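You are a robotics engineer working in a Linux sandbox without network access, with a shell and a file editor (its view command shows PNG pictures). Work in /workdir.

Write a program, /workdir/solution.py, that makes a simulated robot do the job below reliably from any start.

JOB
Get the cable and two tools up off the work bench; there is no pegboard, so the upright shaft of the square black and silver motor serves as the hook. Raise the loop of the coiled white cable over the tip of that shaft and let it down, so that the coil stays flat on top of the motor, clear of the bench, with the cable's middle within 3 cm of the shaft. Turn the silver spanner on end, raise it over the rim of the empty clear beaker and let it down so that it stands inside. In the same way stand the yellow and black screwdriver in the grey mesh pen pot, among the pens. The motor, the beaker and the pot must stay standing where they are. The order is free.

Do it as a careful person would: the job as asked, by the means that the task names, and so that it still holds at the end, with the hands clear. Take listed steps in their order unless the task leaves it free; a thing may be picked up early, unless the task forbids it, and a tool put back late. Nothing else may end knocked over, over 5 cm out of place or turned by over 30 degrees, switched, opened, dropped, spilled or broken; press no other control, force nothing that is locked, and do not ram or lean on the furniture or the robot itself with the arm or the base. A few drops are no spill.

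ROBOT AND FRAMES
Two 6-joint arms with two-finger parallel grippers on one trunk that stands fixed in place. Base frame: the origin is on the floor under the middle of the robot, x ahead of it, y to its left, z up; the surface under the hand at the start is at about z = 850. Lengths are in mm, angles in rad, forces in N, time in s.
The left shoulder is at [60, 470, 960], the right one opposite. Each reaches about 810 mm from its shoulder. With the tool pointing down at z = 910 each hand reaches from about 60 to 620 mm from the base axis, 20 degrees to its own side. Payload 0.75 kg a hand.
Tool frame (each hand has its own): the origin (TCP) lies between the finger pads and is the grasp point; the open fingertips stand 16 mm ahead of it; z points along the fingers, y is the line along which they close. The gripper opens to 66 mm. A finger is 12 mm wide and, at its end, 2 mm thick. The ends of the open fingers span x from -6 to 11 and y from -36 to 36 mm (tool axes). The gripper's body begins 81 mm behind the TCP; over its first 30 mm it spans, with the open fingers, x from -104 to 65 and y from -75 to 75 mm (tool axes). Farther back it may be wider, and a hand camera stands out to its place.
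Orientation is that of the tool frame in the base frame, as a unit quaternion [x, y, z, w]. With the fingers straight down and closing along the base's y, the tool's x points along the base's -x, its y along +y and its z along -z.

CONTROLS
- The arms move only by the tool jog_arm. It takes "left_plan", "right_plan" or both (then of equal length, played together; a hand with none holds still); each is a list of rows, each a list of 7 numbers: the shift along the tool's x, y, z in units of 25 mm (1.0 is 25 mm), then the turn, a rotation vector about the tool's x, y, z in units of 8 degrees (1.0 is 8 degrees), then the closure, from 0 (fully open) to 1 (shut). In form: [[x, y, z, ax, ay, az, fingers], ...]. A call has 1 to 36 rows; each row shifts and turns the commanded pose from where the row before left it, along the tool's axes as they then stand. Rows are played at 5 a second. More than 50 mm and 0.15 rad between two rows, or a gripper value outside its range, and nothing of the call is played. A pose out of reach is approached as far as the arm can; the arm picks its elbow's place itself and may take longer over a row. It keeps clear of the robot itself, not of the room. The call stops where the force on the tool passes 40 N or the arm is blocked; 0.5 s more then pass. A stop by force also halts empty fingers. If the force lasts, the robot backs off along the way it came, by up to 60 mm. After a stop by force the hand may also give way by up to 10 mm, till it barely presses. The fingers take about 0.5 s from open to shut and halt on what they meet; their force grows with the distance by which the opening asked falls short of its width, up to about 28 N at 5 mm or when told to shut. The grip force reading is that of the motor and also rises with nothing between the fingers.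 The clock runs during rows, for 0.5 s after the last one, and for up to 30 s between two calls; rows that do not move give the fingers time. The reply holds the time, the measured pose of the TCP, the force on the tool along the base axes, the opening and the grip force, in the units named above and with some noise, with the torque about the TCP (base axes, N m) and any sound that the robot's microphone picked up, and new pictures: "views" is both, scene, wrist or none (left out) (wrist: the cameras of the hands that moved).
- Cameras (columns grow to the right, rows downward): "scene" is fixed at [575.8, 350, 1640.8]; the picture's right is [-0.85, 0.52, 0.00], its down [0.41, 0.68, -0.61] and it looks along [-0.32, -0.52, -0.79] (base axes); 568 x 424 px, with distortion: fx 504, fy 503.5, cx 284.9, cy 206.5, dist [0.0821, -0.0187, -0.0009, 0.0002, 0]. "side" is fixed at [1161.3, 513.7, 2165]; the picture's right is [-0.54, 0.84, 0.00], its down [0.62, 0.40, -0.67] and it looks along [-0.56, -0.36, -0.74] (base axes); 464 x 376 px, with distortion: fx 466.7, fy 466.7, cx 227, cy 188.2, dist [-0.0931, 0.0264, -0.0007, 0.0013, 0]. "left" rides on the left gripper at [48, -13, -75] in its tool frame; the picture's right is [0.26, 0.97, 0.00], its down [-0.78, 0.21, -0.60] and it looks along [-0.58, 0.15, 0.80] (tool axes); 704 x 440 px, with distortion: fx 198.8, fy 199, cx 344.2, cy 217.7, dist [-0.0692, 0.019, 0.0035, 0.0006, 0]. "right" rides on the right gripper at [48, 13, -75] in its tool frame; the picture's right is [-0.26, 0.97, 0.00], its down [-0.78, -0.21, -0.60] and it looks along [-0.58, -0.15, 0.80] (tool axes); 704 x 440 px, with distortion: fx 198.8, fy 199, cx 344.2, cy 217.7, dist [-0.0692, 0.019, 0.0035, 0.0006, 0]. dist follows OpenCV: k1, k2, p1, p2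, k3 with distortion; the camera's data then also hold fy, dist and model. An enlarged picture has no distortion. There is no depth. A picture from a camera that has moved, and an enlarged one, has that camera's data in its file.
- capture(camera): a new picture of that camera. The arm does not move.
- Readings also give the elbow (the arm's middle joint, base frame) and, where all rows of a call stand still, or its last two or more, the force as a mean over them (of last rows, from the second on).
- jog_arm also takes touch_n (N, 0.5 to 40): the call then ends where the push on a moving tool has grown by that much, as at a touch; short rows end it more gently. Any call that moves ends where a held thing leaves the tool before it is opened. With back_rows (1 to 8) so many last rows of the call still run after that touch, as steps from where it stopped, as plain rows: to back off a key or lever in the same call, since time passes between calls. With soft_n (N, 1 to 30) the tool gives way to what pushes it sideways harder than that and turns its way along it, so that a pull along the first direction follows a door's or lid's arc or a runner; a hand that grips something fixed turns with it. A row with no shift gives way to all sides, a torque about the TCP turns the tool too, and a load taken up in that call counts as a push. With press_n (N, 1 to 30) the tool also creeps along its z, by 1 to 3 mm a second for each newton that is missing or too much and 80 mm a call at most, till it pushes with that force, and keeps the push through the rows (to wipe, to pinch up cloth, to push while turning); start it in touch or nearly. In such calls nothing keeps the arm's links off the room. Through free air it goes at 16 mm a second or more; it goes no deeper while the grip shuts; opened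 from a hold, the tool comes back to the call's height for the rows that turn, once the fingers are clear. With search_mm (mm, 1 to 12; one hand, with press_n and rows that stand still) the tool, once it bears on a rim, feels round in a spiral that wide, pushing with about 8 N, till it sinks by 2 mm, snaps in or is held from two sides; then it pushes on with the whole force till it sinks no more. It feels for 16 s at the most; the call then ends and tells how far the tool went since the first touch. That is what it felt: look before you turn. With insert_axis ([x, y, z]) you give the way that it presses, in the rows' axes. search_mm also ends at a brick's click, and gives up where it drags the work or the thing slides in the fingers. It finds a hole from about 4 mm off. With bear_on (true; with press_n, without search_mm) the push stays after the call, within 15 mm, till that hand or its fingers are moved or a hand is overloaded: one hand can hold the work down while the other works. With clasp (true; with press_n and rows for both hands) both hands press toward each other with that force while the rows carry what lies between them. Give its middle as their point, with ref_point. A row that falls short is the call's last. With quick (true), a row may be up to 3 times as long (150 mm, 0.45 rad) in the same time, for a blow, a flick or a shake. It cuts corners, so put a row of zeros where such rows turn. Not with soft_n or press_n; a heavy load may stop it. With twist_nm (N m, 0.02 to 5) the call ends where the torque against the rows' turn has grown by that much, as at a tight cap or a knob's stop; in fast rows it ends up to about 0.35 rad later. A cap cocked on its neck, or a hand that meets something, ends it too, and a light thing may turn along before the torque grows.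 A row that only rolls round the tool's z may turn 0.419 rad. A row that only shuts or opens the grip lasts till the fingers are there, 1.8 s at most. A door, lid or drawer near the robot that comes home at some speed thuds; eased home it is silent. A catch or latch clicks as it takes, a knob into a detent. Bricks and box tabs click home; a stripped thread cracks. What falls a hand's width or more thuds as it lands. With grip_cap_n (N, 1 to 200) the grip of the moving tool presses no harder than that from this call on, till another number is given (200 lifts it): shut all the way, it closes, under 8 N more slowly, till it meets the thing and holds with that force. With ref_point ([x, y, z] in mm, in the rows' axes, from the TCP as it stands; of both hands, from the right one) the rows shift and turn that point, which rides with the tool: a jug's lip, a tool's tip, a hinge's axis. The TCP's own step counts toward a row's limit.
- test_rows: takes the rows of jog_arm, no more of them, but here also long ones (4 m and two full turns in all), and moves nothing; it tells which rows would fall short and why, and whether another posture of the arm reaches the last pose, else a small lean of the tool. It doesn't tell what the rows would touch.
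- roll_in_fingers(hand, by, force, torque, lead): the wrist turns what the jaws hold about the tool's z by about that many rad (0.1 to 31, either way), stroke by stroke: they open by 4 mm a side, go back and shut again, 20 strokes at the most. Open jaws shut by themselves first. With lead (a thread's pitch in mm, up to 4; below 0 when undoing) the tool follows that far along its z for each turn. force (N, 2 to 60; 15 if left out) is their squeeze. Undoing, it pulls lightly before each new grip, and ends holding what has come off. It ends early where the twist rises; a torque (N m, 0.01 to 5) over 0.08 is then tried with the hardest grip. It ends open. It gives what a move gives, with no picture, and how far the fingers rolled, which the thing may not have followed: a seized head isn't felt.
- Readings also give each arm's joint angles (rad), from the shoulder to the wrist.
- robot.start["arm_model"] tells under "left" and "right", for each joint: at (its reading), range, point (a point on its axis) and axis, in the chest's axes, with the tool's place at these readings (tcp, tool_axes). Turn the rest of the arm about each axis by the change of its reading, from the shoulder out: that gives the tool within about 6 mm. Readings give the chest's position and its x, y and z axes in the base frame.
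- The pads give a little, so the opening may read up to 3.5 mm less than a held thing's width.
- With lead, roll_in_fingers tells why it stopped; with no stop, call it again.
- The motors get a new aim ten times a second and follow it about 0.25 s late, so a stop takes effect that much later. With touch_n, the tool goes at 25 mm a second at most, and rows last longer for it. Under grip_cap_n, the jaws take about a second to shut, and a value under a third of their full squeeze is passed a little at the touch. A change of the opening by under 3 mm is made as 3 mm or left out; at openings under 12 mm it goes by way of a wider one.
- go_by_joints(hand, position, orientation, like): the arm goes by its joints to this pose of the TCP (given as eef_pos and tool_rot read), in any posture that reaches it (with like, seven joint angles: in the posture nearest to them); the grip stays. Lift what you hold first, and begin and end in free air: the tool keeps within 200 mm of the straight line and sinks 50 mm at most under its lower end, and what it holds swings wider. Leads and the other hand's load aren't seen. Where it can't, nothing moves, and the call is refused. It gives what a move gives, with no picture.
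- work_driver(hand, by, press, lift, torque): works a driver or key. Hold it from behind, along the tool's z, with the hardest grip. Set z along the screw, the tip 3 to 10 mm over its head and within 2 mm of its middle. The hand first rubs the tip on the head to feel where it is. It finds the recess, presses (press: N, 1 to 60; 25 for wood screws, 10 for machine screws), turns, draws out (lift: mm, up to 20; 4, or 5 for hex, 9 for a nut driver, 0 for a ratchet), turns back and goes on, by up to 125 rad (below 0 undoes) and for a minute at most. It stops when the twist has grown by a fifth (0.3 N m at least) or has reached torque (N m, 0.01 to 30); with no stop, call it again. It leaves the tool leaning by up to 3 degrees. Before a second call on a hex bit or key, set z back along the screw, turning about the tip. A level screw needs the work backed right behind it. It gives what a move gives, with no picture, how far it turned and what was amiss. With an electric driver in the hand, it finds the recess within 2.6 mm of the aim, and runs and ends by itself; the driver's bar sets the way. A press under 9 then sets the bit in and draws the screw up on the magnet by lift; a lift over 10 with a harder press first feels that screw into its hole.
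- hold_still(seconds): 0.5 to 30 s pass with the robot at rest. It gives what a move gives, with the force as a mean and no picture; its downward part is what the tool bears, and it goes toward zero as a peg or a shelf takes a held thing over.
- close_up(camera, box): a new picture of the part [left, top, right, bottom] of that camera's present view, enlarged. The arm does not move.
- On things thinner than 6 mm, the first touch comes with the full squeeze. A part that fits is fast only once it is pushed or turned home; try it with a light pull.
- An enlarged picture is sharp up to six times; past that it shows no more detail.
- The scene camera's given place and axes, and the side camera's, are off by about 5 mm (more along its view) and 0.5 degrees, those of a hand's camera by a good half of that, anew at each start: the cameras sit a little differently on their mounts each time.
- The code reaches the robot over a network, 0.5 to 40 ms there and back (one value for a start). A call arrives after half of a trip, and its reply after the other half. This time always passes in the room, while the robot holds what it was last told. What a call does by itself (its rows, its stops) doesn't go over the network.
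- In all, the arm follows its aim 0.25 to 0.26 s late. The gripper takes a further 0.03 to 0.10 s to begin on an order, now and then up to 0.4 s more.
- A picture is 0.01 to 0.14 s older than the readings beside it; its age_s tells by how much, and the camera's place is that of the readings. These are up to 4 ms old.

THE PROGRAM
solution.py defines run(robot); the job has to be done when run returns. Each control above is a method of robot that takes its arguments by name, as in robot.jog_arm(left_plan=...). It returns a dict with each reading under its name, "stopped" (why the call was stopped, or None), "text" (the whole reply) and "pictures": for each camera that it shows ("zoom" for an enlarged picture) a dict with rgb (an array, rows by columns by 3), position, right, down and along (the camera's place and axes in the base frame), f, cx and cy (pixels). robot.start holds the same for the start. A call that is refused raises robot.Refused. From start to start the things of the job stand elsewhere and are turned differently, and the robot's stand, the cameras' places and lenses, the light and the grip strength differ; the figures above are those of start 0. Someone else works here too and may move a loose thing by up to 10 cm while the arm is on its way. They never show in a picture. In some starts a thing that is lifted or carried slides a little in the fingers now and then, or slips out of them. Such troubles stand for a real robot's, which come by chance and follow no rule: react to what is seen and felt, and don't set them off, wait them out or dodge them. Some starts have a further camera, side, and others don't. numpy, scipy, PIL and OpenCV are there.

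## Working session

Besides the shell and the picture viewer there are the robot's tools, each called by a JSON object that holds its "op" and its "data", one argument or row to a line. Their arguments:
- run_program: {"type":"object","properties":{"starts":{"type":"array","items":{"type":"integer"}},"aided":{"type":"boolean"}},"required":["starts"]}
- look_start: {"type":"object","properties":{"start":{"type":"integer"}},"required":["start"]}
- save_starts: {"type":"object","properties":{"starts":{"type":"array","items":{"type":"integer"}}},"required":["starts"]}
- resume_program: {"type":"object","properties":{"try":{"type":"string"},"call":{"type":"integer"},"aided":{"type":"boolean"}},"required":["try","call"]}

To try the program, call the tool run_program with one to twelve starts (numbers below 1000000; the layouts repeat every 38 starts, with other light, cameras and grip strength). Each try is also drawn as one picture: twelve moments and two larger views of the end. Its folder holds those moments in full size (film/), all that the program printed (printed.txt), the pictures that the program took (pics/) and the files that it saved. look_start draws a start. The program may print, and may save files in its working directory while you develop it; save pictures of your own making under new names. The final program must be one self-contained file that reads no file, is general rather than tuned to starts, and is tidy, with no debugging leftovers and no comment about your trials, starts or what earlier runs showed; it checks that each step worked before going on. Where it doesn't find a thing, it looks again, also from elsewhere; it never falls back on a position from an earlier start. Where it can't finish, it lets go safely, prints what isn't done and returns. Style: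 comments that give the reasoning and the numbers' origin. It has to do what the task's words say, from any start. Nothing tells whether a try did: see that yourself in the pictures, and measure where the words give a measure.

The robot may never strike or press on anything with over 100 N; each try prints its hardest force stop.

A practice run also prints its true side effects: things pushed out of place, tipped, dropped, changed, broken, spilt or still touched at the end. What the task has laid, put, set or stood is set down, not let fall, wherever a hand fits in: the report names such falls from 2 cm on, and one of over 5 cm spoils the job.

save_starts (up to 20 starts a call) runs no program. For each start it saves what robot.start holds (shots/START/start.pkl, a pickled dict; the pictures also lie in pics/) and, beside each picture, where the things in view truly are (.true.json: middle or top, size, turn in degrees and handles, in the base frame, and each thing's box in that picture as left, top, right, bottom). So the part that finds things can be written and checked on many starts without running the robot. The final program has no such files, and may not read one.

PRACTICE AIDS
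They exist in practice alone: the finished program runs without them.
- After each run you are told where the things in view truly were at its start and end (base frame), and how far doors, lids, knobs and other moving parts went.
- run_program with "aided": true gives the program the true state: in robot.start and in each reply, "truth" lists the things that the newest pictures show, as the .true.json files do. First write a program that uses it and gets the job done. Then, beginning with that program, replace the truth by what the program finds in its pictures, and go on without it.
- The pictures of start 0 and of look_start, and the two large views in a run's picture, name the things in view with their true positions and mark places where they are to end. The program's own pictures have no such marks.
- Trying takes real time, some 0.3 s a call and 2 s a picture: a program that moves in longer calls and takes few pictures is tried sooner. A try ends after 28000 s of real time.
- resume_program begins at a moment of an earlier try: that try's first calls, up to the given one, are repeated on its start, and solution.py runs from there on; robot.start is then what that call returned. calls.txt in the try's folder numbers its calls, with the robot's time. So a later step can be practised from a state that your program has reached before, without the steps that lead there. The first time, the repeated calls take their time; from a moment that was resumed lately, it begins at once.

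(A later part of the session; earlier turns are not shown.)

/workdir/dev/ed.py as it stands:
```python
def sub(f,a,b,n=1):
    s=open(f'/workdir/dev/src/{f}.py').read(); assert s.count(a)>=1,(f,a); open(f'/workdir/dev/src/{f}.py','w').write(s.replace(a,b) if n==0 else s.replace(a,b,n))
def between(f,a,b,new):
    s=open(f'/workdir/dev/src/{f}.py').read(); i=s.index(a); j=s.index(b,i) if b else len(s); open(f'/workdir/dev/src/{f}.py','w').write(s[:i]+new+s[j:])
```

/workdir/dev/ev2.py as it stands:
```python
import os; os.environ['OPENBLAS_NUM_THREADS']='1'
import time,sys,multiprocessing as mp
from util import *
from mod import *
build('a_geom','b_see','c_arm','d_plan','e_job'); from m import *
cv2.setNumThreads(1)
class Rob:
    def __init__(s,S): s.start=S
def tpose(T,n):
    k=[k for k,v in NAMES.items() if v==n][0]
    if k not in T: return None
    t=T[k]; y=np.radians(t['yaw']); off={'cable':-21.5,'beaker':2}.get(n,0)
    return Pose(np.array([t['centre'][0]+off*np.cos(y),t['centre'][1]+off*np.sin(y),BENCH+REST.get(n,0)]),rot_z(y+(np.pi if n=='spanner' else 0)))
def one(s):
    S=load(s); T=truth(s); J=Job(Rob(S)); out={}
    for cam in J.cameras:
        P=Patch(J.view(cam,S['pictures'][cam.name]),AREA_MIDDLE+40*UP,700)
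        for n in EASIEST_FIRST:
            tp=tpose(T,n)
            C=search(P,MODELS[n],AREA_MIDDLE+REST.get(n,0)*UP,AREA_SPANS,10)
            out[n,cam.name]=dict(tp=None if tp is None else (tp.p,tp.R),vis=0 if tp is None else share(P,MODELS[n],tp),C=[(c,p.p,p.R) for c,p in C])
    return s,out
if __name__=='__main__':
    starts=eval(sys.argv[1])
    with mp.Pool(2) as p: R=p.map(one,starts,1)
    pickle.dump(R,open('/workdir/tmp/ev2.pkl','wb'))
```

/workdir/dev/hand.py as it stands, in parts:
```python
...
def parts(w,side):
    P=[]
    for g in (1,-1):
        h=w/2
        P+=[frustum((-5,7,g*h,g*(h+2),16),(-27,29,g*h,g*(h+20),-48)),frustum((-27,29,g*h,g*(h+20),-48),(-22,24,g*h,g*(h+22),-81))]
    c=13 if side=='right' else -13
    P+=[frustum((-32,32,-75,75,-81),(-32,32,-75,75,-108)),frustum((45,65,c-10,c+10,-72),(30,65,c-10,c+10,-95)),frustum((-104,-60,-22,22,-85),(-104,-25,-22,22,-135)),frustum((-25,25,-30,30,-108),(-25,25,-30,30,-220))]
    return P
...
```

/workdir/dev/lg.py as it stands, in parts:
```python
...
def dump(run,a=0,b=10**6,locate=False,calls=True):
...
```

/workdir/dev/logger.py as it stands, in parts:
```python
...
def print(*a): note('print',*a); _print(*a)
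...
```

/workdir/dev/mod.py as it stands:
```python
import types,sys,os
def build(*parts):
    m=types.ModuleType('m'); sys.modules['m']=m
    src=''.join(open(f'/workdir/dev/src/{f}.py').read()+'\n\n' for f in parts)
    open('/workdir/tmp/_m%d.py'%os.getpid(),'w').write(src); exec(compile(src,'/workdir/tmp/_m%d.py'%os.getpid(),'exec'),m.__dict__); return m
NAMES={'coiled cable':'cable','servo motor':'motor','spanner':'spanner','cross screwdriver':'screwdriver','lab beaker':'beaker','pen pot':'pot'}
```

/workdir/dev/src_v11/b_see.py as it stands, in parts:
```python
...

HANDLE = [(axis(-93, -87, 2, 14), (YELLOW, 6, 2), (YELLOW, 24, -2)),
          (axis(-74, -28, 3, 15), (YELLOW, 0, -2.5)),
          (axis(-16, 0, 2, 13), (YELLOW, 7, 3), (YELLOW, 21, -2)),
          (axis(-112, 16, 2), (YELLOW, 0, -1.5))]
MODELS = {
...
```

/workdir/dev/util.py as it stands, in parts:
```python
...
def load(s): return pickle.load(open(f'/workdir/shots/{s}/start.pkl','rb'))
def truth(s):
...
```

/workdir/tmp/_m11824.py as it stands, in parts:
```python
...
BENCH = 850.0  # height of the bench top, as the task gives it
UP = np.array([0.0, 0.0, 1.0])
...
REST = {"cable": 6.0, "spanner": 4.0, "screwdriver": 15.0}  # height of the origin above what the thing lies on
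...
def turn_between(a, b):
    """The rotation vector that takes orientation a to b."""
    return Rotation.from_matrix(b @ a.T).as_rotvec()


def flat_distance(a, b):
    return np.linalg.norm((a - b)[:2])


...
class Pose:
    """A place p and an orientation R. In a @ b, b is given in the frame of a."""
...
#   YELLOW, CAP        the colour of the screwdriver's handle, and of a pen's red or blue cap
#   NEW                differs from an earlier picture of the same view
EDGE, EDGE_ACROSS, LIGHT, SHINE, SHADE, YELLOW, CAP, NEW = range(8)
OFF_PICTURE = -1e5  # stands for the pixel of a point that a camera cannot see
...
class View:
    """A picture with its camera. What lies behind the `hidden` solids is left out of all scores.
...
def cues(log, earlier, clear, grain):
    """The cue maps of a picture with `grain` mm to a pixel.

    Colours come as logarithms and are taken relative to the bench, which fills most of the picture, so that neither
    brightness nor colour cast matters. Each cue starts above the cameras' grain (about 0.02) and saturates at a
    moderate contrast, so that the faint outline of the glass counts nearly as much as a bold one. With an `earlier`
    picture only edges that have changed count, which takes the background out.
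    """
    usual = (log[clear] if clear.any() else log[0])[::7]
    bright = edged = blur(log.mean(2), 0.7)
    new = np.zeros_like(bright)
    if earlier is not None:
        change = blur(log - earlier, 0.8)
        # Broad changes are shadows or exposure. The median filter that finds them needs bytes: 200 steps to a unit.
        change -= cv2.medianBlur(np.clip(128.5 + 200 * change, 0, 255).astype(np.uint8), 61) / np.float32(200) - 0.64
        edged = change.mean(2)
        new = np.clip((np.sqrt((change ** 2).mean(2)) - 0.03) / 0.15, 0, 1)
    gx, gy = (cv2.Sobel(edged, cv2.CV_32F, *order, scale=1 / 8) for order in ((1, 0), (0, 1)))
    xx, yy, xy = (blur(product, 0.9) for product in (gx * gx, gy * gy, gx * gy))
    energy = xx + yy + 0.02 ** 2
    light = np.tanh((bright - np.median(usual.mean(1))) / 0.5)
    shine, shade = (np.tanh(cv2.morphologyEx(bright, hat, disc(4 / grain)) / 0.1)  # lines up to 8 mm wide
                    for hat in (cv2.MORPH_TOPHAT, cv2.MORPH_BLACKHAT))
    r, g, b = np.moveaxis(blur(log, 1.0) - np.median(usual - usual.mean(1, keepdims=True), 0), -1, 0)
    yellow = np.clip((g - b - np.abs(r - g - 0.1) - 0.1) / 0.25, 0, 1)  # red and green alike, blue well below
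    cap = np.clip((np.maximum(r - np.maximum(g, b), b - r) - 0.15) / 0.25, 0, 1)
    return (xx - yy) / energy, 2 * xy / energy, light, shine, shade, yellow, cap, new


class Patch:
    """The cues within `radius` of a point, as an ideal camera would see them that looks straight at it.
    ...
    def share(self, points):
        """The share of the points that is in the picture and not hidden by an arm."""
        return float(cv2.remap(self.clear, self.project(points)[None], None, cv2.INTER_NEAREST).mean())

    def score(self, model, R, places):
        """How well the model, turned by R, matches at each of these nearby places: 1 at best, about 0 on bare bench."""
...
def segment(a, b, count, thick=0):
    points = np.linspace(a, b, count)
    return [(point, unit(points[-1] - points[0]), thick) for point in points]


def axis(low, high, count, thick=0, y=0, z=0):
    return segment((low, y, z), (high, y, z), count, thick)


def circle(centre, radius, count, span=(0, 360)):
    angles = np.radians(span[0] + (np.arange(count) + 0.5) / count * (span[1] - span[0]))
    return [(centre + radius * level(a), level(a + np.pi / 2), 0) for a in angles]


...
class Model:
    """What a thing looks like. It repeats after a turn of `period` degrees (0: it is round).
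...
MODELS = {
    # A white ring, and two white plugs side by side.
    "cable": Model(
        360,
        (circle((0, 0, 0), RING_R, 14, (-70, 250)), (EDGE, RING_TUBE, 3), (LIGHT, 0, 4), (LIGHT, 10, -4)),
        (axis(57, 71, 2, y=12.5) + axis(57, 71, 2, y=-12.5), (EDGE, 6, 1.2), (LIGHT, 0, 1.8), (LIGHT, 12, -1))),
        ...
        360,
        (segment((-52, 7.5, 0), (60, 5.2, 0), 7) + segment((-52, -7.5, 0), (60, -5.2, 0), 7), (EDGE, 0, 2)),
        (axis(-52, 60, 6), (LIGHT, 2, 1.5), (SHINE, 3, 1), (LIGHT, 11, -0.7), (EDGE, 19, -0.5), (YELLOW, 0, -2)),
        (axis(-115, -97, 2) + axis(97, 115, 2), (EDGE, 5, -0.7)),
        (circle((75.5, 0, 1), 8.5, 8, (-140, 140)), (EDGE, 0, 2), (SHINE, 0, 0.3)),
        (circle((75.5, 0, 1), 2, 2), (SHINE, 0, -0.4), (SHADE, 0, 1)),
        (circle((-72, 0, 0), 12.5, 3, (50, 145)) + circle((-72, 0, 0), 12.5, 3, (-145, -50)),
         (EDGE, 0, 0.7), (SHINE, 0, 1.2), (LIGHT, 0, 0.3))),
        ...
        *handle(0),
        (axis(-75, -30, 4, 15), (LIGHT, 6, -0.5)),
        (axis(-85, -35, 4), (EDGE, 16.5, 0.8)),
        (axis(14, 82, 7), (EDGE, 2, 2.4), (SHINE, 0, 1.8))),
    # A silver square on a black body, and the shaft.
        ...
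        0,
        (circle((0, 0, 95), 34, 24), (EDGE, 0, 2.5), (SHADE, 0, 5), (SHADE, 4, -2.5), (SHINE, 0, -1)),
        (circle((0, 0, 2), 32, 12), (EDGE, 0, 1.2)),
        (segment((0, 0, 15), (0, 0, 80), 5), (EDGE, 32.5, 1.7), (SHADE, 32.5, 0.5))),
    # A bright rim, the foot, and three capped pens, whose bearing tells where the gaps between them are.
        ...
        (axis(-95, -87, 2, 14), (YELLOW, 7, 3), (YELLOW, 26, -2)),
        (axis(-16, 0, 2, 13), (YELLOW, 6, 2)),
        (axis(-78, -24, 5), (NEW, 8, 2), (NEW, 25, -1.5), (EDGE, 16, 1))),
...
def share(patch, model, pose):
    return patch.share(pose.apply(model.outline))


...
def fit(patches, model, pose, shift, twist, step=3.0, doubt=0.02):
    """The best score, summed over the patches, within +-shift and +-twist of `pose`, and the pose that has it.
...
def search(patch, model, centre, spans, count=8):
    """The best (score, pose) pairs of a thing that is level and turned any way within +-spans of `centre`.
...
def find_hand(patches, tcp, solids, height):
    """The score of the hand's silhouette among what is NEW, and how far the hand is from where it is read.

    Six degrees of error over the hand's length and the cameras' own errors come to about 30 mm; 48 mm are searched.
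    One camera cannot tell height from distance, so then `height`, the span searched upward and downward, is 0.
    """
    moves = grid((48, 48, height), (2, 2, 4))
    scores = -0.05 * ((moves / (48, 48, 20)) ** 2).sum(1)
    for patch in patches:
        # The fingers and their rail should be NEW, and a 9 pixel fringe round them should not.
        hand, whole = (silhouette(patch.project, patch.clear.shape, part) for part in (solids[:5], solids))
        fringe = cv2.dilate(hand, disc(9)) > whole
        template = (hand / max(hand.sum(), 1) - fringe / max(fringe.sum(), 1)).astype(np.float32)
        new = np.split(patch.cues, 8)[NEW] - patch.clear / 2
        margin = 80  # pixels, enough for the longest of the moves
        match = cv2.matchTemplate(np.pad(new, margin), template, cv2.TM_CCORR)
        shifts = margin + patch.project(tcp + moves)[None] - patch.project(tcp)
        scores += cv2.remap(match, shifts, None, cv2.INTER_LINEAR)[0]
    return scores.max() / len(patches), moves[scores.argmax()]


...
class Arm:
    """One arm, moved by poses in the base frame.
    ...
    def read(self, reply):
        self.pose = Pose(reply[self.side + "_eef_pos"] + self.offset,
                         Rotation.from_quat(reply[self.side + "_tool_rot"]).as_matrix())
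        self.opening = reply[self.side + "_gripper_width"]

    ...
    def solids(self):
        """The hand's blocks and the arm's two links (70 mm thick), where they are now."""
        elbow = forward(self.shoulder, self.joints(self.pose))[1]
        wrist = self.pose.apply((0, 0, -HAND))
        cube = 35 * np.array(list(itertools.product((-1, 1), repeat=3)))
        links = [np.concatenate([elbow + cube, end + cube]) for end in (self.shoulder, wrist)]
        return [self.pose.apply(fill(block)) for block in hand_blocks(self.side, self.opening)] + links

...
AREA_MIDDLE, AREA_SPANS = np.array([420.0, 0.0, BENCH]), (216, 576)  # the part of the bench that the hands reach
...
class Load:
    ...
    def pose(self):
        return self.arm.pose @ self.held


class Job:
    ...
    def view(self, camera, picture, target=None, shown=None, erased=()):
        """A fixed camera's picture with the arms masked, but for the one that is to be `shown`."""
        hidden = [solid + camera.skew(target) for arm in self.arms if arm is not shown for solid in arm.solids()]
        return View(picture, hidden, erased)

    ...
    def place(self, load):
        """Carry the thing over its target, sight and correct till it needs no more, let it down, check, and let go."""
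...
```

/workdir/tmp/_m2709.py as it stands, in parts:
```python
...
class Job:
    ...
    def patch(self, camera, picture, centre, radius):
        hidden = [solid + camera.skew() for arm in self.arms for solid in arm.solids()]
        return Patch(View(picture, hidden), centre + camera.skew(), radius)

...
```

```bash
cd /workdir/dev; cp -r src src_v25; python - <<'E'
from ed import *
sub('b_see','''#   NEW                differs from an earlier picture of the same view
EDGE, EDGE_ACROSS, LIGHT, SHINE, SHADE, YELLOW, CAP, NEW = range(8)''','''#   BUSY               an edge, whichever way it runs: the bare bench has none
#   STARK              much lighter or much darker than the bench
#   NEW                differs from an earlier picture of the same view
CUES = EDGE, EDGE_ACROSS, LIGHT, SHINE, SHADE, YELLOW, CAP, BUSY, STARK, NEW = range(10)''')
sub('b_see','''    return (xx - yy) / energy, 2 * xy / energy, light, shine, shade, yellow, cap, new''','''    busy = (xx + yy) / (xx + yy + 0.03 ** 2)
    return (xx - yy) / energy, 2 * xy / energy, light, shine, shade, yellow, cap, busy, light ** 2, new''')
sub('b_see','np.split(patch.cues, 8)[NEW]','np.split(patch.cues, len(CUES))[NEW]')
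E
cat > ds.py <<'E'
"""dataset of pictures with truth"""
from ev2 import *
import glob
def enc(v): return dict(vars(v),rgb=cv2.imencode('.png',v.rgb)[1],clear=cv2.imencode('.png',v.clear)[1])
def dec(d):
    v=View.__new__(View); v.__dict__.update(d); v.rgb=cv2.imdecode(d['rgb'],cv2.IMREAD_COLOR); v.clear=cv2.imdecode(d['clear'],0); return v
Z={'cable':857,'spanner':854,'screwdriver':865,'motor':897,'beaker':897,'pot':899}
KEY={v:k for k,v in NAMES.items()}
def poses(T):
    out={}
    for n,k in KEY.items():
        if k in T:
            p=tpose(T,n); out[n]=(p.p,p.R,abs(T[k]['centre'][2]-Z[n])<2.6)
    return out
def from_start(s):
    S=load(s); T=truth(s); J=Job(Rob(S))
    return [dict(id=f'{s}',kind='whole',cam=c.name,view=enc(J.view(c,S['pictures'][c.name])),T=poses(T),centre=AREA_MIDDLE+40*UP,radius=700,mid=AREA_MIDDLE,spans=AREA_SPANS) for c in J.cameras]
def from_run(run):
    L=[e for e in pickle.load(open(f'/workdir/runs/{run}/log.pkl','rb')) if 'R' in e]
    if 'truth' not in L[0]['R']: return []
    S=L[0]['R']; arms={s:Arm(Rob(S),s) for s in('left','right')}; T={}; out=[]; seen={}
    for e in L:
        R=e['R']
        for t in R.get('truth',[]):
            if t['name'] in NAMES and 'centre' in t: T[t['name']]=t
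        if 'left_eef_pos' in R:
            for a in arms.values(): a.read(R)
        if e['n']==0: continue
        for c,p in R['pictures'].items():
            p=dict(p,rgb=cv2.imdecode(p['rgb'],cv2.IMREAD_COLOR)); TT=poses(T)
            if c=='zoom':
                if any(a.opening<30 or np.linalg.norm(a.pose.p-a.parked.p)>60 for a in arms.values()): continue
                v=View(p,[s for a in arms.values() for s in a.solids()])
                ray=v.axes[2]+((v.size/2-v.centre)/v.focal)@v.axes[:2]; mid=v.place+ray*(BENCH+50-v.place[2])/ray[2]
                key=(e['kw']['camera'],*np.round(mid[:2]/60))
                if key in seen: continue
                seen[key]=1
                out.append(dict(id=f"{run}:{e['n']}",kind='zoom',cam=e['kw']['camera'],view=enc(v),T=TT,centre=mid,radius=280,mid=mid*(1,1,0)+BENCH*UP,spans=(144,144)))
            elif c in arms:
                a=arms[c]; v=View(p,a.solids()[:4]); h=a.pose.p[2]-BENCH
                mid=a.pose.p+a.pose.R[:,2]*h/-a.pose.R[2,2]
                kind='look' if h>100 else 'hover' if h>40 else 'down'
                key=(kind,c,*np.round(mid[:2]/30))
                if key in seen or a.opening<25: continue
                seen[key]=1
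                out.append(dict(id=f"{run}:{e['n']}",kind=kind,cam=c,view=enc(v),T=TT,centre=mid,radius=280,mid=mid,spans=(130,130) if kind=='look' else (100,100)))
    return out
if __name__=='__main__':
    starts=[int(x.split('/')[-1]) for x in glob.glob('/workdir/shots/*') if x.split('/')[-1].isdigit()]
    rs=[r.split('/')[-2] for r in sorted(glob.glob('/workdir/runs/*/log.pkl')) if r.split('/')[-2]>='012']
    with mp.Pool(2) as p: D=sum(p.map(from_start,sorted(starts),4),[])+sum(p.map(from_run,rs,1),[])
    os.makedirs('/workdir/tmp/ds',exist_ok=True)
    for i,d in enumerate(D): pickle.dump(d,open(f'/workdir/tmp/ds/{i}.pkl','wb'))
    pickle.dump([{k:v for k,v in d.items() if k!='view'} for d in D],open('/workdir/tmp/ds/index.pkl','wb'))
    import collections; print(collections.Counter(d['kind'] for d in D))
E
time python ds.py
```

```text
Counter({'zoom': 343, 'hover': 255, 'whole': 254, 'look': 249, 'down': 240})
real	0m25.455s
user	0m43.870s
sys	0m3.604s
```

```bash
cd /workdir/dev; cat > tn.py <<'E'
from ds import *
from scipy.optimize import minimize
CN='EDGE X LIGHT SHINE SHADE YELLOW CAP BUSY STARK NEW'.split()
def M_(*a): return [(c,o) for c,*os_ in a for o in os_]
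SUP={
'spanner':[
 ('segment((-52, 7.5, 0), (60, 5.2, 0), 7) + segment((-52, -7.5, 0), (60, -5.2, 0), 7)',M_((EDGE,0),(SHINE,0),(BUSY,0))),
 ('axis(-52, 60, 6)',M_((LIGHT,2,11),(SHINE,3,13),(SHADE,9),(BUSY,2,15,22),(EDGE,19),(YELLOW,0),(STARK,2,14,24))),
 ('axis(-115, -97, 2) + axis(97, 115, 2)',M_((EDGE,5),(BUSY,5),(STARK,5))),
 ('circle((75.5, 0, 1), 8.5, 8, (-140, 140))',M_((EDGE,0),(SHINE,0),(BUSY,0),(SHADE,0))),
 ('circle((75.5, 0, 1), 2, 2)',M_((SHINE,0),(SHADE,0),(LIGHT,0))),
 ('circle((75.5, 0, 1), 19, 5, (-125, 125))',M_((BUSY,0),(STARK,0))),
 ('circle((-72, 0, 0), 12.5, 3, (50, 145)) + circle((-72, 0, 0), 12.5, 3, (-145, -50))',M_((EDGE,0),(SHINE,0),(LIGHT,0),(BUSY,0))),
 ('axis(-84, -77, 2)',M_((SHINE,0),(BUSY,0),(STARK,0))),
 ('circle((-72, 0, 0), 24, 6, (55, 305))',M_((BUSY,0),(STARK,0)))],
'screwdriver':[
 ('axis(-93, -87, 2, 14)',M_((YELLOW,6,24))),
 ('axis(-74, -28, 3, 15)',M_((YELLOW,0))),
 ('axis(-16, 0, 2, 13)',M_((YELLOW,7,21))),
 ('axis(-112, 16, 2)',M_((YELLOW,0))),
 ('axis(-75, -30, 4, 15)',M_((LIGHT,6),(BUSY,4),(CAP,4))),
 ('axis(-85, -35, 4)',M_((EDGE,16.5),(BUSY,28),(STARK,28),(CAP,24))),
 ('axis(14, 82, 7)',M_((EDGE,2),(SHINE,0),(SHADE,0),(BUSY,1,12),(STARK,12),(YELLOW,10)))],
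'beaker':[
 ('circle((0, 0, 95), 34, 24)',M_((EDGE,0),(SHADE,0,4),(SHINE,0),(BUSY,0,9),(STARK,9),(CAP,0),(YELLOW,0))),
 ('circle((0, 0, 2), 32, 12)',M_((EDGE,0),(SHADE,0),(BUSY,0),(STARK,0),(LIGHT,0))),
 ('segment((0, 0, 15), (0, 0, 80), 5)',M_((EDGE,32.5,24,12),(SHADE,32.5),(SHINE,32.5,26),(BUSY,32.5,42,12),(STARK,12,42),(LIGHT,12,42))),
 ('circle((0, 0, 2), 44, 12)',M_((BUSY,0),(STARK,0),(LIGHT,0)))]}
def marks(n): return [(sp,c,o) for sp,ms in SUP[n] for c,o in ms]
def singles(n): return [Model(360,(eval(sp),(c,o,1))) for sp,c,o in marks(n)]
def model(n,w):
    if w is None: return MODELS[n]
    it=iter(w); parts=[]
    for sp,ms in SUP[n]:
        mk=[(c,o,x) for (c,o),x in zip(ms,it) if abs(x)>1e-9]
        if mk: parts.append((eval(sp),*mk))
    return Model(round(np.degrees(MODELS[n].period)),*parts)
IDX=pickle.load(open('/workdir/tmp/ds/index.pkl','rb'))
_S={}
def work(a):
    i,n,w=a; d=pickle.load(open(f'/workdir/tmp/ds/{i}.pkl','rb')); M=model(n,w)
    if n not in _S: _S[n]=singles(n)
    P=Patch(dec(d['view']),d['centre'],d['radius']); mid=d['mid']*(1,1,0)+(BENCH+REST.get(n,0))*UP
    F=lambda p: np.array([P.score(m,p.R,p.p[None])[0] for m in _S[n]])
    out=[]; tp=None; wrist=d['kind'] not in('whole','zoom')
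    if n in d['T']:
        p,R,rest=d['T'][n]; tp=Pose(p,R); near={'whole':9999,'zoom':130,'look':130 if n in REST else 170,'hover':70,'down':70}[d['kind']]
        if rest and flat_distance(p,mid)<near:
            win=32 if wrist else 20
            sc,pose=fit([P],M,tp,(win,win,0),(0,0,.15 if M.period else 0),2.5,0.0); v=share(P,M,pose)
            if v>0.6: out.append(dict(i=i,y=1,s=sc,v=v,f=F(pose),err=tp.R.T@(pose.p-p),yaw=turn_between(tp.R,pose.R)[2],p=pose.p,R=pose.R))
    if d['kind'] in('hover','down') and not out: return out
    k=0
    for sc,pose in search(P,M,mid,d['spans'],10):
        flip=False
        if tp is not None:
            dist=flat_distance(pose.p,tp.p); c=pose.R[:,0]@tp.R[:,0]
            if not rest and dist<110: continue
            if dist<(45 if wrist else 30) and (not M.period or c>0.85): continue
            flip=dist<45 and c<-0.85
        if any(o['y']==0 and flat_distance(o['p'],pose.p)<12 for o in out): continue
        out.append(dict(i=i,y=0,s=sc,v=share(P,M,pose),f=F(pose),flip=flip,p=pose.p,R=pose.R,dist=None if tp is None else dist)); k+=1
        if k>=5: break
    return out
def collect(n,w,tag,kinds=None):
    jobs=[(i,n,w) for i,d in enumerate(IDX) if (n in REST or d['kind'] not in('hover','down')) and (kinds is None or d['kind'] in kinds)]
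    with mp.Pool(2) as p: R=sum(p.map(work,jobs,4),[])
    pickle.dump(R,open(f'/workdir/tmp/tn_{n}_{tag}.pkl','wb')); return R
KINDS=['whole','zoom','look','hover','down']
def report(R,s=None):
    s=np.array([r['s'] for r in R]) if s is None else s
    y=np.array([r['y'] for r in R]); k=np.array([IDX[r['i']]['kind'] for r in R]); fl=np.array([r.get('flip',False) for r in R]); v=np.array([r['v'] for r in R]); I=np.array([r['i'] for r in R])
    for kind in KINDS:
        t=(k==kind)&(y==1); f=(k==kind)&(y==0)&~fl
        if not t.any(): continue
        fb=[s[f&(I==i)].max() for i in set(I[f])]
        lose=sum(bool((s[f&(I==I[j])]>s[j]).any()) for j in np.where(t)[0]); flips=sum(bool((s[fl&(I==I[j])]>s[j]).any()) for j in np.where(t)[0])
        E=np.array([R[j]['err'] for j in np.where(t)[0]])
        print('  %-5s n%3d true'%(kind,t.sum()),np.percentile((s/v)[t],[0,2,5,10,50,90]).round(2),'false',np.percentile(fb,[50,90,98,100]).round(2),'beaten',lose,'flipped',flips,'err',E[:,:2].mean(0).round(1),E[:,:2].std(0).round(1))
if __name__=='__main__':
    for n in sys.argv[1].split(','):
        t0=time.time(); w=None if sys.argv[2]=='0' else pickle.load(open(f'/workdir/tmp/w_{n}_{sys.argv[2]}.pkl','rb'))
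        R=collect(n,w,sys.argv[2]); print(n,round(time.time()-t0)); report(R); sys.stdout.flush()
E
python tn.py spanner,screwdriver,beaker 0 > ../tmp/tn0.txt 2>&1; cat ../tmp/tn0.txt
```

```text
Still running in the background as job /tmp/bash_jobs.1000/cb20d89f5951 (pid 11861).
```

```bash
cd /workdir/dev; cat ../tmp/tn0.txt; cat > tf.py <<'E'
from tn import *
def w_now(n):
    """present weights in the superset's order"""
    M=MODELS[n]; w=[]
    for m in singles(n):
        sel=[]
        for k in range(len(m.cues)):
            if m.cues[k]==EDGE_ACROSS: continue
            j=np.where((np.abs(M.points-m.points[k]).sum(1)<1e-6)&(M.cues==m.cues[k])&(np.abs(M.offsets-m.offsets[k])<1e-6))[0]
            sel.append(M.weights[j].sum())
        w.append(sum(sel))
    return np.array(w)
def train(n,tags,l1=1.0,l2=40,keep=None,K=16,w0=None,hold=None):
    R=sum((pickle.load(open(f'/workdir/tmp/tn_{n}_{t}.pkl','rb')) for t in tags),[])
    R=[r for r in R if not (r['y']==1 and np.abs(r['err'][:2]).max()>(29 if IDX[r['i']]['kind'] not in('whole','zoom') else 18))]
    if hold: R=[r for r in R if hold(r)]
    X=np.array([r['f'] for r in R]); y=np.array([r['y'] for r in R])*2.-1; v=np.array([r['v'] for r in R])
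    k=np.array([KINDS.index(IDX[r['i']]['kind']) for r in R]); k[k==1]=0
    cw=np.where(y>0,3.,1)*np.where([r.get('flip',False) for r in R],0.3 if n=='spanner' else 1,1)*np.where(k>=3,0.5,1)/len(tags)
    w0=w_now(n) if w0 is None else w0; m=len(w0); keep=np.ones(m) if keep is None else keep
    def loss(p):
        w=p[:m]*keep; z=-y*K*(X@w-p[m:][k]*np.where(y>0,v,1)); sg=cw/(1+np.exp(-z))*-y*K
        pos=np.maximum(w,0).sum()-1
        L=(cw*np.logaddexp(0,z)).sum()+l2*((w-w0)**2).sum()+l1*np.sqrt(w**2+1e-5).sum()*10+3000*pos**2
        g=np.zeros_like(p); g[:m]=(X.T@sg+2*l2*(w-w0)+l1*10*w/np.sqrt(w**2+1e-5)+6000*pos*(w>0))*keep
        np.add.at(g,m+k,-sg*np.where(y>0,v,1)); return L,g
    r=minimize(loss,np.append(w0,[.5]*5),jac=True,method='L-BFGS-B'); w=r.x[:m]*keep; sc=w[w>0].sum()
    return w/sc,r.x[m:]/sc,R,X,y,r.fun
if __name__=='__main__':
    n=sys.argv[1]; tags=sys.argv[2].split(','); w0=w_now(n)
    w,b,R,X,y,L=train(n,tags); w,b,R,X,y,L=train(n,tags,keep=(np.abs(w)>0.018)*1.)
    for (sp,c,o),a,x,t,f in zip(marks(n),w0,w,X[y>0].T,X[y<0].T): print('  %-32s %-6s %4.1f  %5.2f -> %5.2f   true %5.2f±%.2f false %5.2f±%.2f'%(sp[:32],CN[c],o,a,x,t.mean(),t.std(),f.mean(),f.std()))
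    print('bias',b.round(2),'loss',round(L)); report(R,X@w)
    pickle.dump(w,open(f'/workdir/tmp/w_{n}_{sys.argv[3]}.pkl','wb'))
E
python tf.py spanner 0 1; python tf.py screwdriver 0 1;  python tf.py beaker 0 1
```

```text
spanner 629
  whole n246 true [0.33 0.45 0.5  0.57 0.72 0.8 ] false [0.47 0.51 0.55 0.76] beaten 12 flipped 4 err [-0.3 -0.9] [7.9 7. ]
  zoom  n 15 true [0.48 0.52 0.58 0.63 0.7  0.79] false [0.43 0.49 0.52 0.56] beaten 0 flipped 1 err [-4.   0.7] [11.2  5.8]
  look  n 66 true [0.53 0.58 0.66 0.68 0.73 0.78] false [0.36 0.43 0.48 0.53] beaten 0 flipped 0 err [4.  0.5] [10.2  8. ]
  hover n 62 true [0.47 0.52 0.54 0.56 0.68 0.85] false [0.33 0.39 0.53 0.54] beaten 1 flipped 8 err [2.1 0.4] [6.1 4.7]
  down  n 41 true [0.34 0.42 0.45 0.47 0.62 0.87] false [0.33 0.37 0.4  0.41] beaten 3 flipped 15 err [0.6 0.5] [5.9 4.9]
screwdriver 353
  whole n253 true [0.49 0.55 0.6  0.69 0.94 0.99] false [0.54 0.62 0.68 0.75] beaten 6 flipped 0 err [-4.3  0.4] [7.1 6.5]
  zoom  n 27 true [0.71 0.71 0.72 0.74 0.93 0.98] false [0.43 0.5  0.61 0.75] beaten 0 flipped 0 err [-2.4 -1.8] [6.8 6.7]
  look  n112 true [0.64 0.72 0.85 0.93 0.97 0.99] false [0.42 0.51 0.6  0.68] beaten 3 flipped 0 err [-5.4 -1.2] [10.5  8.9]
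  hover n 16 true [0.67 0.69 0.71 0.75 0.9  1.12] false [0.46 0.5  0.56 0.58] beaten 0 flipped 0 err [-5.4  0.3] [8.  5.5]
  down  n  5 true [0.69 0.69 0.69 0.69 0.69 0.76] false [0.44 0.54 0.54 0.54] beaten 0 flipped 0 err [-5.1 -1.8] [3.4 3.9]
beaker 48
  whole n245 true [0.28 0.34 0.35 0.4  0.6  0.71] false [0.36 0.42 0.49 0.72] beaten 11 flipped 0 err [-0.8 -0.2] [6.9 5.9]
  zoom  n 76 true [0.52 0.55 0.56 0.58 0.68 0.75] false [0.36 0.44 0.48 0.55] beaten 0 flipped 0 err [-0.9  0.2] [6.3 5.4]
  look  n 29 true [0.26 0.31 0.34 0.37 0.47 0.58] false [0.21 0.28 0.34 0.4 ] beaten 0 flipped 0 err [-1.3  2.9] [ 8.4 10.5]
  segment((-52, 7.5, 0), (60, 5.2, EDGE    0.0   0.20 ->  0.23   true  0.84±0.13 false  0.45±0.26
  segment((-52, 7.5, 0), (60, 5.2, SHINE   0.0   0.00 ->  0.00   true  0.22±0.16 false  0.21±0.13
  segment((-52, 7.5, 0), (60, 5.2, BUSY    0.0   0.00 ->  0.00   true  0.87±0.10 false  0.65±0.21
  axis(-52, 60, 6)                 LIGHT   2.0   0.15 ->  0.22   true  0.61±0.23 false  0.26±0.28
  axis(-52, 60, 6)                 LIGHT  11.0  -0.07 -> -0.00   true  0.07±0.17 false -0.01±0.24
  axis(-52, 60, 6)                 SHINE   3.0   0.10 ->  0.06   true  0.54±0.15 false  0.33±0.18
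  axis(-52, 60, 6)                 SHINE  13.0   0.00 -> -0.15   true  0.04±0.03 false  0.13±0.11
  axis(-52, 60, 6)                 SHADE   9.0   0.00 ->  0.00   true  0.40±0.17 false  0.26±0.15
  axis(-52, 60, 6)                 BUSY    2.0   0.00 ->  0.00   true  0.81±0.14 false  0.63±0.23
  axis(-52, 60, 6)                 BUSY   15.0   0.00 -> -0.01   true  0.26±0.11 false  0.43±0.20
  axis(-52, 60, 6)                 BUSY   22.0   0.00 -> -0.36   true  0.13±0.10 false  0.36±0.20
  axis(-52, 60, 6)                 EDGE   19.0  -0.05 -> -0.00   true  0.11±0.13 false  0.07±0.18
  axis(-52, 60, 6)                 YELLOW  0.0  -0.20 -> -0.23   true  0.00±0.00 false  0.01±0.05
  axis(-52, 60, 6)                 STARK   2.0   0.00 ->  0.00   true  0.48±0.20 false  0.28±0.17
  axis(-52, 60, 6)                 STARK  14.0   0.00 -> -0.19   true  0.07±0.06 false  0.19±0.14
  axis(-52, 60, 6)                 STARK  24.0   0.00 ->  0.00   true  0.08±0.07 false  0.17±0.14
  axis(-115, -97, 2) + axis(97, 11 EDGE    5.0  -0.07 -> -0.12   true -0.06±0.13 false -0.04±0.20
  axis(-115, -97, 2) + axis(97, 11 BUSY    5.0   0.00 -> -0.19   true  0.19±0.15 false  0.38±0.22
  axis(-115, -97, 2) + axis(97, 11 STARK   5.0   0.00 ->  0.00   true  0.11±0.11 false  0.17±0.14
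  circle((75.5, 0, 1), 8.5, 8, (-1 EDGE    0.0   0.20 ->  0.15   true  0.64±0.29 false  0.42±0.21
  circle((75.5, 0, 1), 8.5, 8, (-1 SHINE   0.0   0.03 ->  0.00   true  0.61±0.36 false  0.36±0.27
  circle((75.5, 0, 1), 8.5, 8, (-1 BUSY    0.0   0.00 ->  0.00   true  0.83±0.30 false  0.82±0.16
  circle((75.5, 0, 1), 8.5, 8, (-1 SHADE   0.0   0.00 -> -0.08   true  0.13±0.11 false  0.23±0.16
  circle((75.5, 0, 1), 2, 2)       SHINE   0.0  -0.04 -> -0.00   true  0.03±0.07 false  0.08±0.14
  circle((75.5, 0, 1), 2, 2)       SHADE   0.0   0.10 ->  0.00   true  0.76±0.32 false  0.79±0.28
  circle((75.5, 0, 1), 2, 2)       LIGHT   0.0   0.00 -> -0.13   true -0.54±0.35 false -0.28±0.56
  circle((75.5, 0, 1), 19, 5, (-12 BUSY    0.0   0.00 ->  0.00   true  0.31±0.21 false  0.49±0.25
  circle((75.5, 0, 1), 19, 5, (-12 STARK   0.0   0.00 ->  0.00   true  0.09±0.12 false  0.20±0.17
  circle((-72, 0, 0), 12.5, 3, (50 EDGE    0.0   0.07 ->  0.00   true  0.40±0.21 false  0.20±0.22
  circle((-72, 0, 0), 12.5, 3, (50 SHINE   0.0   0.12 ->  0.13   true  0.65±0.28 false  0.33±0.27
  circle((-72, 0, 0), 12.5, 3, (50 LIGHT   0.0   0.03 ->  0.00   true  0.42±0.28 false  0.20±0.32
  circle((-72, 0, 0), 12.5, 3, (50 BUSY    0.0   0.00 ->  0.19   true  0.80±0.29 false  0.51±0.31
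  axis(-84, -77, 2)                SHINE   0.0   0.00 -> -0.09   true  0.09±0.14 false  0.15±0.22
  axis(-84, -77, 2)                BUSY    0.0   0.00 ->  0.03   true  0.58±0.33 false  0.42±0.36
  axis(-84, -77, 2)                STARK   0.0   0.00 ->  0.00   true  0.13±0.21 false  0.16±0.21
  circle((-72, 0, 0), 24, 6, (55,  BUSY    0.0   0.00 -> -0.06   true  0.24±0.21 false  0.39±0.27
  circle((-72, 0, 0), 24, 6, (55,  STARK   0.0   0.00 -> -0.07   true  0.12±0.17 false  0.17±0.16
bias [0.41 0.49 0.48 0.4  0.35] loss 261
  whole n236 true [0.1  0.32 0.44 0.49 0.69 0.82] false [0.21 0.29 0.37 0.78] beaten 3 flipped 3 err [-0.4 -0.7] [7.1 6.7]
  zoom  n 11 true [0.4  0.4  0.4  0.41 0.68 0.79] false [0.18 0.28 0.32 0.34] beaten 0 flipped 1 err [2.2 0.7] [5.4 6.8]
  look  n 65 true [0.42 0.47 0.59 0.65 0.78 0.84] false [0.21 0.29 0.33 0.37] beaten 0 flipped 0 err [3.6 0.4] [9.7 8.1]
  hover n 62 true [0.33 0.45 0.53 0.6  0.71 0.82] false [0.18 0.25 0.31 0.33] beaten 0 flipped 2 err [2.1 0.4] [6.1 4.7]
  down  n 41 true [0.34 0.38 0.42 0.47 0.62 0.75] false [0.16 0.24 0.26 0.31] beaten 0 flipped 0 err [0.6 0.5] [5.9 4.9]
  axis(-93, -87, 2, 14)            YELLOW  6.0   0.20 ->  0.27   true  0.96±0.16 false  0.17±0.36
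  axis(-93, -87, 2, 14)            YELLOW 24.0  -0.20 -> -0.07   true  0.00±0.00 false  0.00±0.00
  axis(-74, -28, 3, 15)            YELLOW  0.0  -0.25 -> -0.07   true  0.02±0.06 false  0.00±0.03
  axis(-16, 0, 2, 13)              YELLOW  7.0   0.30 ->  0.27   true  0.94±0.15 false  0.16±0.33
  axis(-16, 0, 2, 13)              YELLOW 21.0  -0.20 -> -0.25   true  0.00±0.00 false  0.01±0.03
  axis(-112, 16, 2)                YELLOW  0.0  -0.15 -> -0.00   true  0.04±0.11 false  0.01±0.07
  axis(-75, -30, 4, 15)            LIGHT   6.0  -0.05 -> -0.11   true -0.39±0.15 false -0.30±0.37
  axis(-75, -30, 4, 15)            BUSY    4.0   0.00 ->  0.00   true  0.56±0.19 false  0.45±0.28
  axis(-75, -30, 4, 15)            CAP     4.0   0.00 ->  0.00   true  0.01±0.03 false  0.01±0.04
  axis(-85, -35, 4)                EDGE   16.5   0.08 ->  0.00   true  0.66±0.16 false  0.32±0.29
  axis(-85, -35, 4)                BUSY   28.0   0.00 ->  0.00   true  0.38±0.17 false  0.26±0.20
  axis(-85, -35, 4)                STARK  28.0   0.00 ->  0.00   true  0.14±0.14 false  0.15±0.16
  axis(-85, -35, 4)                CAP    24.0   0.00 ->  0.00   true  0.01±0.03 false  0.01±0.07
  axis(14, 82, 7)                  EDGE    2.0   0.24 ->  0.17   true  0.84±0.17 false  0.75±0.27
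  axis(14, 82, 7)                  SHINE   0.0   0.18 ->  0.09   true  0.88±0.22 false  0.65±0.37
  axis(14, 82, 7)                  SHADE   0.0   0.00 -> -0.09   true  0.04±0.06 false  0.08±0.12
  axis(14, 82, 7)                  BUSY    1.0   0.00 ->  0.20   true  0.92±0.09 false  0.84±0.20
  axis(14, 82, 7)                  BUSY   12.0   0.00 ->  0.00   true  0.35±0.12 false  0.44±0.21
  axis(14, 82, 7)                  STARK  12.0   0.00 -> -0.40   true  0.08±0.05 false  0.26±0.21
  axis(14, 82, 7)                  YELLOW 10.0   0.00 -> -0.07   true  0.00±0.01 false  0.02±0.06
bias [0.7  0.48 0.72 0.65 0.61] loss 208
  whole n243 true [0.57 0.66 0.72 0.77 0.96 1.  ] false [0.54 0.65 0.74 0.86] beaten 0 flipped 0 err [-3.8  0.3] [6.5 6. ]
  zoom  n 27 true [0.73 0.73 0.74 0.78 0.93 0.99] false [0.4  0.53 0.66 0.76] beaten 0 flipped 0 err [-2.4 -1.8] [6.8 6.7]
  look  n112 true [0.75 0.77 0.86 0.93 0.99 1.01] false [0.44 0.53 0.6  0.68] beaten 2 flipped 0 err [-5.4 -1.2] [10.5  8.9]
  hover n 16 true [0.68 0.71 0.77 0.82 0.96 1.13] false [0.46 0.52 0.61 0.64] beaten 0 flipped 0 err [-5.4  0.3] [8.  5.5]
  down  n  5 true [0.68 0.69 0.71 0.73 0.79 0.81] false [0.48 0.61 0.62 0.63] beaten 0 flipped 0 err [-5.1 -1.8] [3.4 3.9]
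  circle((0, 0, 95), 34, 24)       EDGE    0.0   0.23 ->  0.10   true  0.65±0.14 false  0.32±0.20
  circle((0, 0, 95), 34, 24)       SHADE   0.0   0.46 ->  0.48   true  0.70±0.14 false  0.34±0.16
  circle((0, 0, 95), 34, 24)       SHADE   4.0  -0.23 -> -0.38   true  0.16±0.06 false  0.17±0.10
  circle((0, 0, 95), 34, 24)       SHINE   0.0  -0.09 -> -0.10   true  0.07±0.06 false  0.13±0.09
  circle((0, 0, 95), 34, 24)       BUSY    0.0   0.00 ->  0.03   true  0.79±0.12 false  0.60±0.23
  circle((0, 0, 95), 34, 24)       BUSY    9.0   0.00 -> -0.11   true  0.33±0.10 false  0.47±0.21
  circle((0, 0, 95), 34, 24)       STARK   9.0   0.00 -> -0.09   true  0.09±0.07 false  0.22±0.15
  circle((0, 0, 95), 34, 24)       CAP     0.0   0.00 -> -0.22   true  0.00±0.00 false  0.04±0.10
  circle((0, 0, 95), 34, 24)       YELLOW  0.0   0.00 ->  0.00   true  0.00±0.00 false  0.01±0.03
  circle((0, 0, 2), 32, 12)        EDGE    0.0   0.11 ->  0.05   true  0.32±0.17 false  0.15±0.19
  circle((0, 0, 2), 32, 12)        SHADE   0.0   0.00 -> -0.09   true  0.20±0.10 false  0.18±0.14
  circle((0, 0, 2), 32, 12)        BUSY    0.0   0.00 ->  0.06   true  0.59±0.15 false  0.48±0.24
  circle((0, 0, 2), 32, 12)        STARK   0.0   0.00 -> -0.12   true  0.09±0.09 false  0.20±0.15
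  circle((0, 0, 2), 32, 12)        LIGHT   0.0   0.00 ->  0.00   true  0.02±0.19 false  0.00±0.29
  segment((0, 0, 15), (0, 0, 80),  EDGE   32.5   0.16 ->  0.28   true  0.62±0.17 false  0.28±0.24
  segment((0, 0, 15), (0, 0, 80),  EDGE   24.0   0.00 ->  0.00   true  0.15±0.14 false  0.05±0.20
  segment((0, 0, 15), (0, 0, 80),  EDGE   12.0   0.00 ->  0.00   true -0.08±0.13 false -0.13±0.21
  segment((0, 0, 15), (0, 0, 80),  SHADE  32.5   0.05 ->  0.00   true  0.60±0.23 false  0.26±0.16
  segment((0, 0, 15), (0, 0, 80),  SHINE  32.5   0.00 ->  0.00   true  0.13±0.14 false  0.16±0.13
  segment((0, 0, 15), (0, 0, 80),  SHINE  26.0   0.00 ->  0.00   true  0.26±0.14 false  0.18±0.15
  segment((0, 0, 15), (0, 0, 80),  BUSY   32.5   0.00 ->  0.00   true  0.75±0.14 false  0.58±0.22
  segment((0, 0, 15), (0, 0, 80),  BUSY   42.0   0.00 -> -0.17   true  0.16±0.11 false  0.39±0.20
  segment((0, 0, 15), (0, 0, 80),  BUSY   12.0   0.00 ->  0.00   true  0.42±0.14 false  0.47±0.26
  segment((0, 0, 15), (0, 0, 80),  STARK  12.0   0.00 -> -0.19   true  0.09±0.11 false  0.25±0.22
  segment((0, 0, 15), (0, 0, 80),  STARK  42.0   0.00 ->  0.00   true  0.08±0.08 false  0.15±0.13
  segment((0, 0, 15), (0, 0, 80),  LIGHT  12.0   0.00 -> -0.04   true  0.04±0.22 false  0.00±0.31
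  segment((0, 0, 15), (0, 0, 80),  LIGHT  42.0   0.00 ->  0.00   true  0.10±0.17 false -0.03±0.24
  circle((0, 0, 2), 44, 12)        BUSY    0.0   0.00 -> -0.09   true  0.33±0.10 false  0.44±0.20
  circle((0, 0, 2), 44, 12)        STARK   0.0   0.00 -> -0.12   true  0.07±0.06 false  0.18±0.11
  circle((0, 0, 2), 44, 12)        LIGHT   0.0   0.00 ->  0.00   true  0.04±0.14 false -0.02±0.23
bias [0.22 0.48 0.24 0.48 0.48] loss 370
  whole n239 true [0.07 0.14 0.18 0.23 0.46 0.57] false [0.04 0.12 0.22 0.6 ] beaten 1 flipped 0 err [-0.5 -0.1] [6.4 5.4]
  zoom  n 76 true [0.21 0.27 0.35 0.37 0.5  0.58] false [0.05 0.13 0.19 0.26] beaten 0 flipped 0 err [-0.9  0.2] [6.3 5.4]
  look  n 29 true [-0.07  0.03  0.13  0.17  0.32  0.43] false [0.05 0.1  0.14 0.17] beaten 1 flipped 0 err [-1.3  2.9] [ 8.4 10.5]
```

```bash
cd /workdir/dev; python - <<'E'
from ed import *
sub('b_see','CUES = EDGE, EDGE_ACROSS, LIGHT, SHINE, SHADE, YELLOW, CAP, BUSY, STARK, NEW = range(10)','CUES = EDGE, EDGE_ACROSS, LIGHT, SHINE, SHADE, YELLOW, CAP, BUSY, STARK, ODD, NEW = range(11)')
sub('b_see','''    return (xx - yy) / energy, 2 * xy / energy, light, shine, shade, yellow, cap, busy, light ** 2, new''','''    local = cv2.medianBlur(np.clip(70 * (bright - 2.2), 0, 255).astype(np.uint8), 2 * int(50 / grain) + 1) / np.float32(70) + 2.2
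    odd = np.tanh((bright - local) / 0.4) ** 2
    return (xx - yy) / energy, 2 * xy / energy, light, shine, shade, yellow, cap, busy, light ** 2, odd, new''')
s=open('tn.py').read()
s=s.replace("BUSY STARK NEW","BUSY STARK ODD NEW").replace("def M_(*a): return [(c,o) for c,*os_ in a for o in os_]","def M_(*a): return [(c,o) for c,*os_ in a for o in os_]+[(ODD,o) for c,*os_ in a for o in os_ if c==STARK]")
s=s.replace("win=32 if wrist else 20","win=34 if wrist else 28").replace("dist<(45 if wrist else 30)","dist<(48 if wrist else 40)")
open('tn.py','w').write(s)
s=open('tf.py').read()
s=s.replace("(29 if IDX[r['i']]['kind'] not in('whole','zoom') else 18)","(32 if IDX[r['i']]['kind'] not in('whole','zoom') else 26)")
open('tf.py','w').write(s)
E
cat > conv.py <<'E'
from tn import *
for n in SUP:
    w=iter(pickle.load(open(f'/workdir/tmp/w_{n}_1.pkl','rb')))
    w2=np.array([0 if c==ODD else next(w) for _,c,o in marks(n)]); pickle.dump(w2,open(f'/workdir/tmp/w_{n}_1.pkl','wb'))
# add the new features to the first collection
def redo(a):
    i,n,rs=a; d=pickle.load(open(f'/workdir/tmp/ds/{i}.pkl','rb')); P=Patch(dec(d['view']),d['centre'],d['radius'])
    if n not in _S: _S[n]=singles(n)
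    for r in rs: r['f']=np.array([P.score(m,r['R'],r['p'][None])[0] for m in _S[n]])
    return [r for r in rs if r['y'] or r['flip'] or r['dist'] is None or r['dist']>40]
from tn import _S
for n in SUP:
    R=pickle.load(open(f'/workdir/tmp/tn_{n}_0.pkl','rb')); by={}
    for r in R: by.setdefault(r['i'],[]).append(r)
    with mp.Pool(2) as p: R=sum(p.map(redo,[(i,n,rs) for i,rs in by.items()],4),[])
    pickle.dump(R,open(f'/workdir/tmp/tn_{n}_0.pkl','wb'))
E
(python conv.py; python tn.py beaker,screwdriver,spanner 1) > ../tmp/tn1.txt 2>&1; cat ../tmp/tn1.txt
```

```text
Still running in the background as job /tmp/bash_jobs.1000/5d784808c905 (pid 12050).
```

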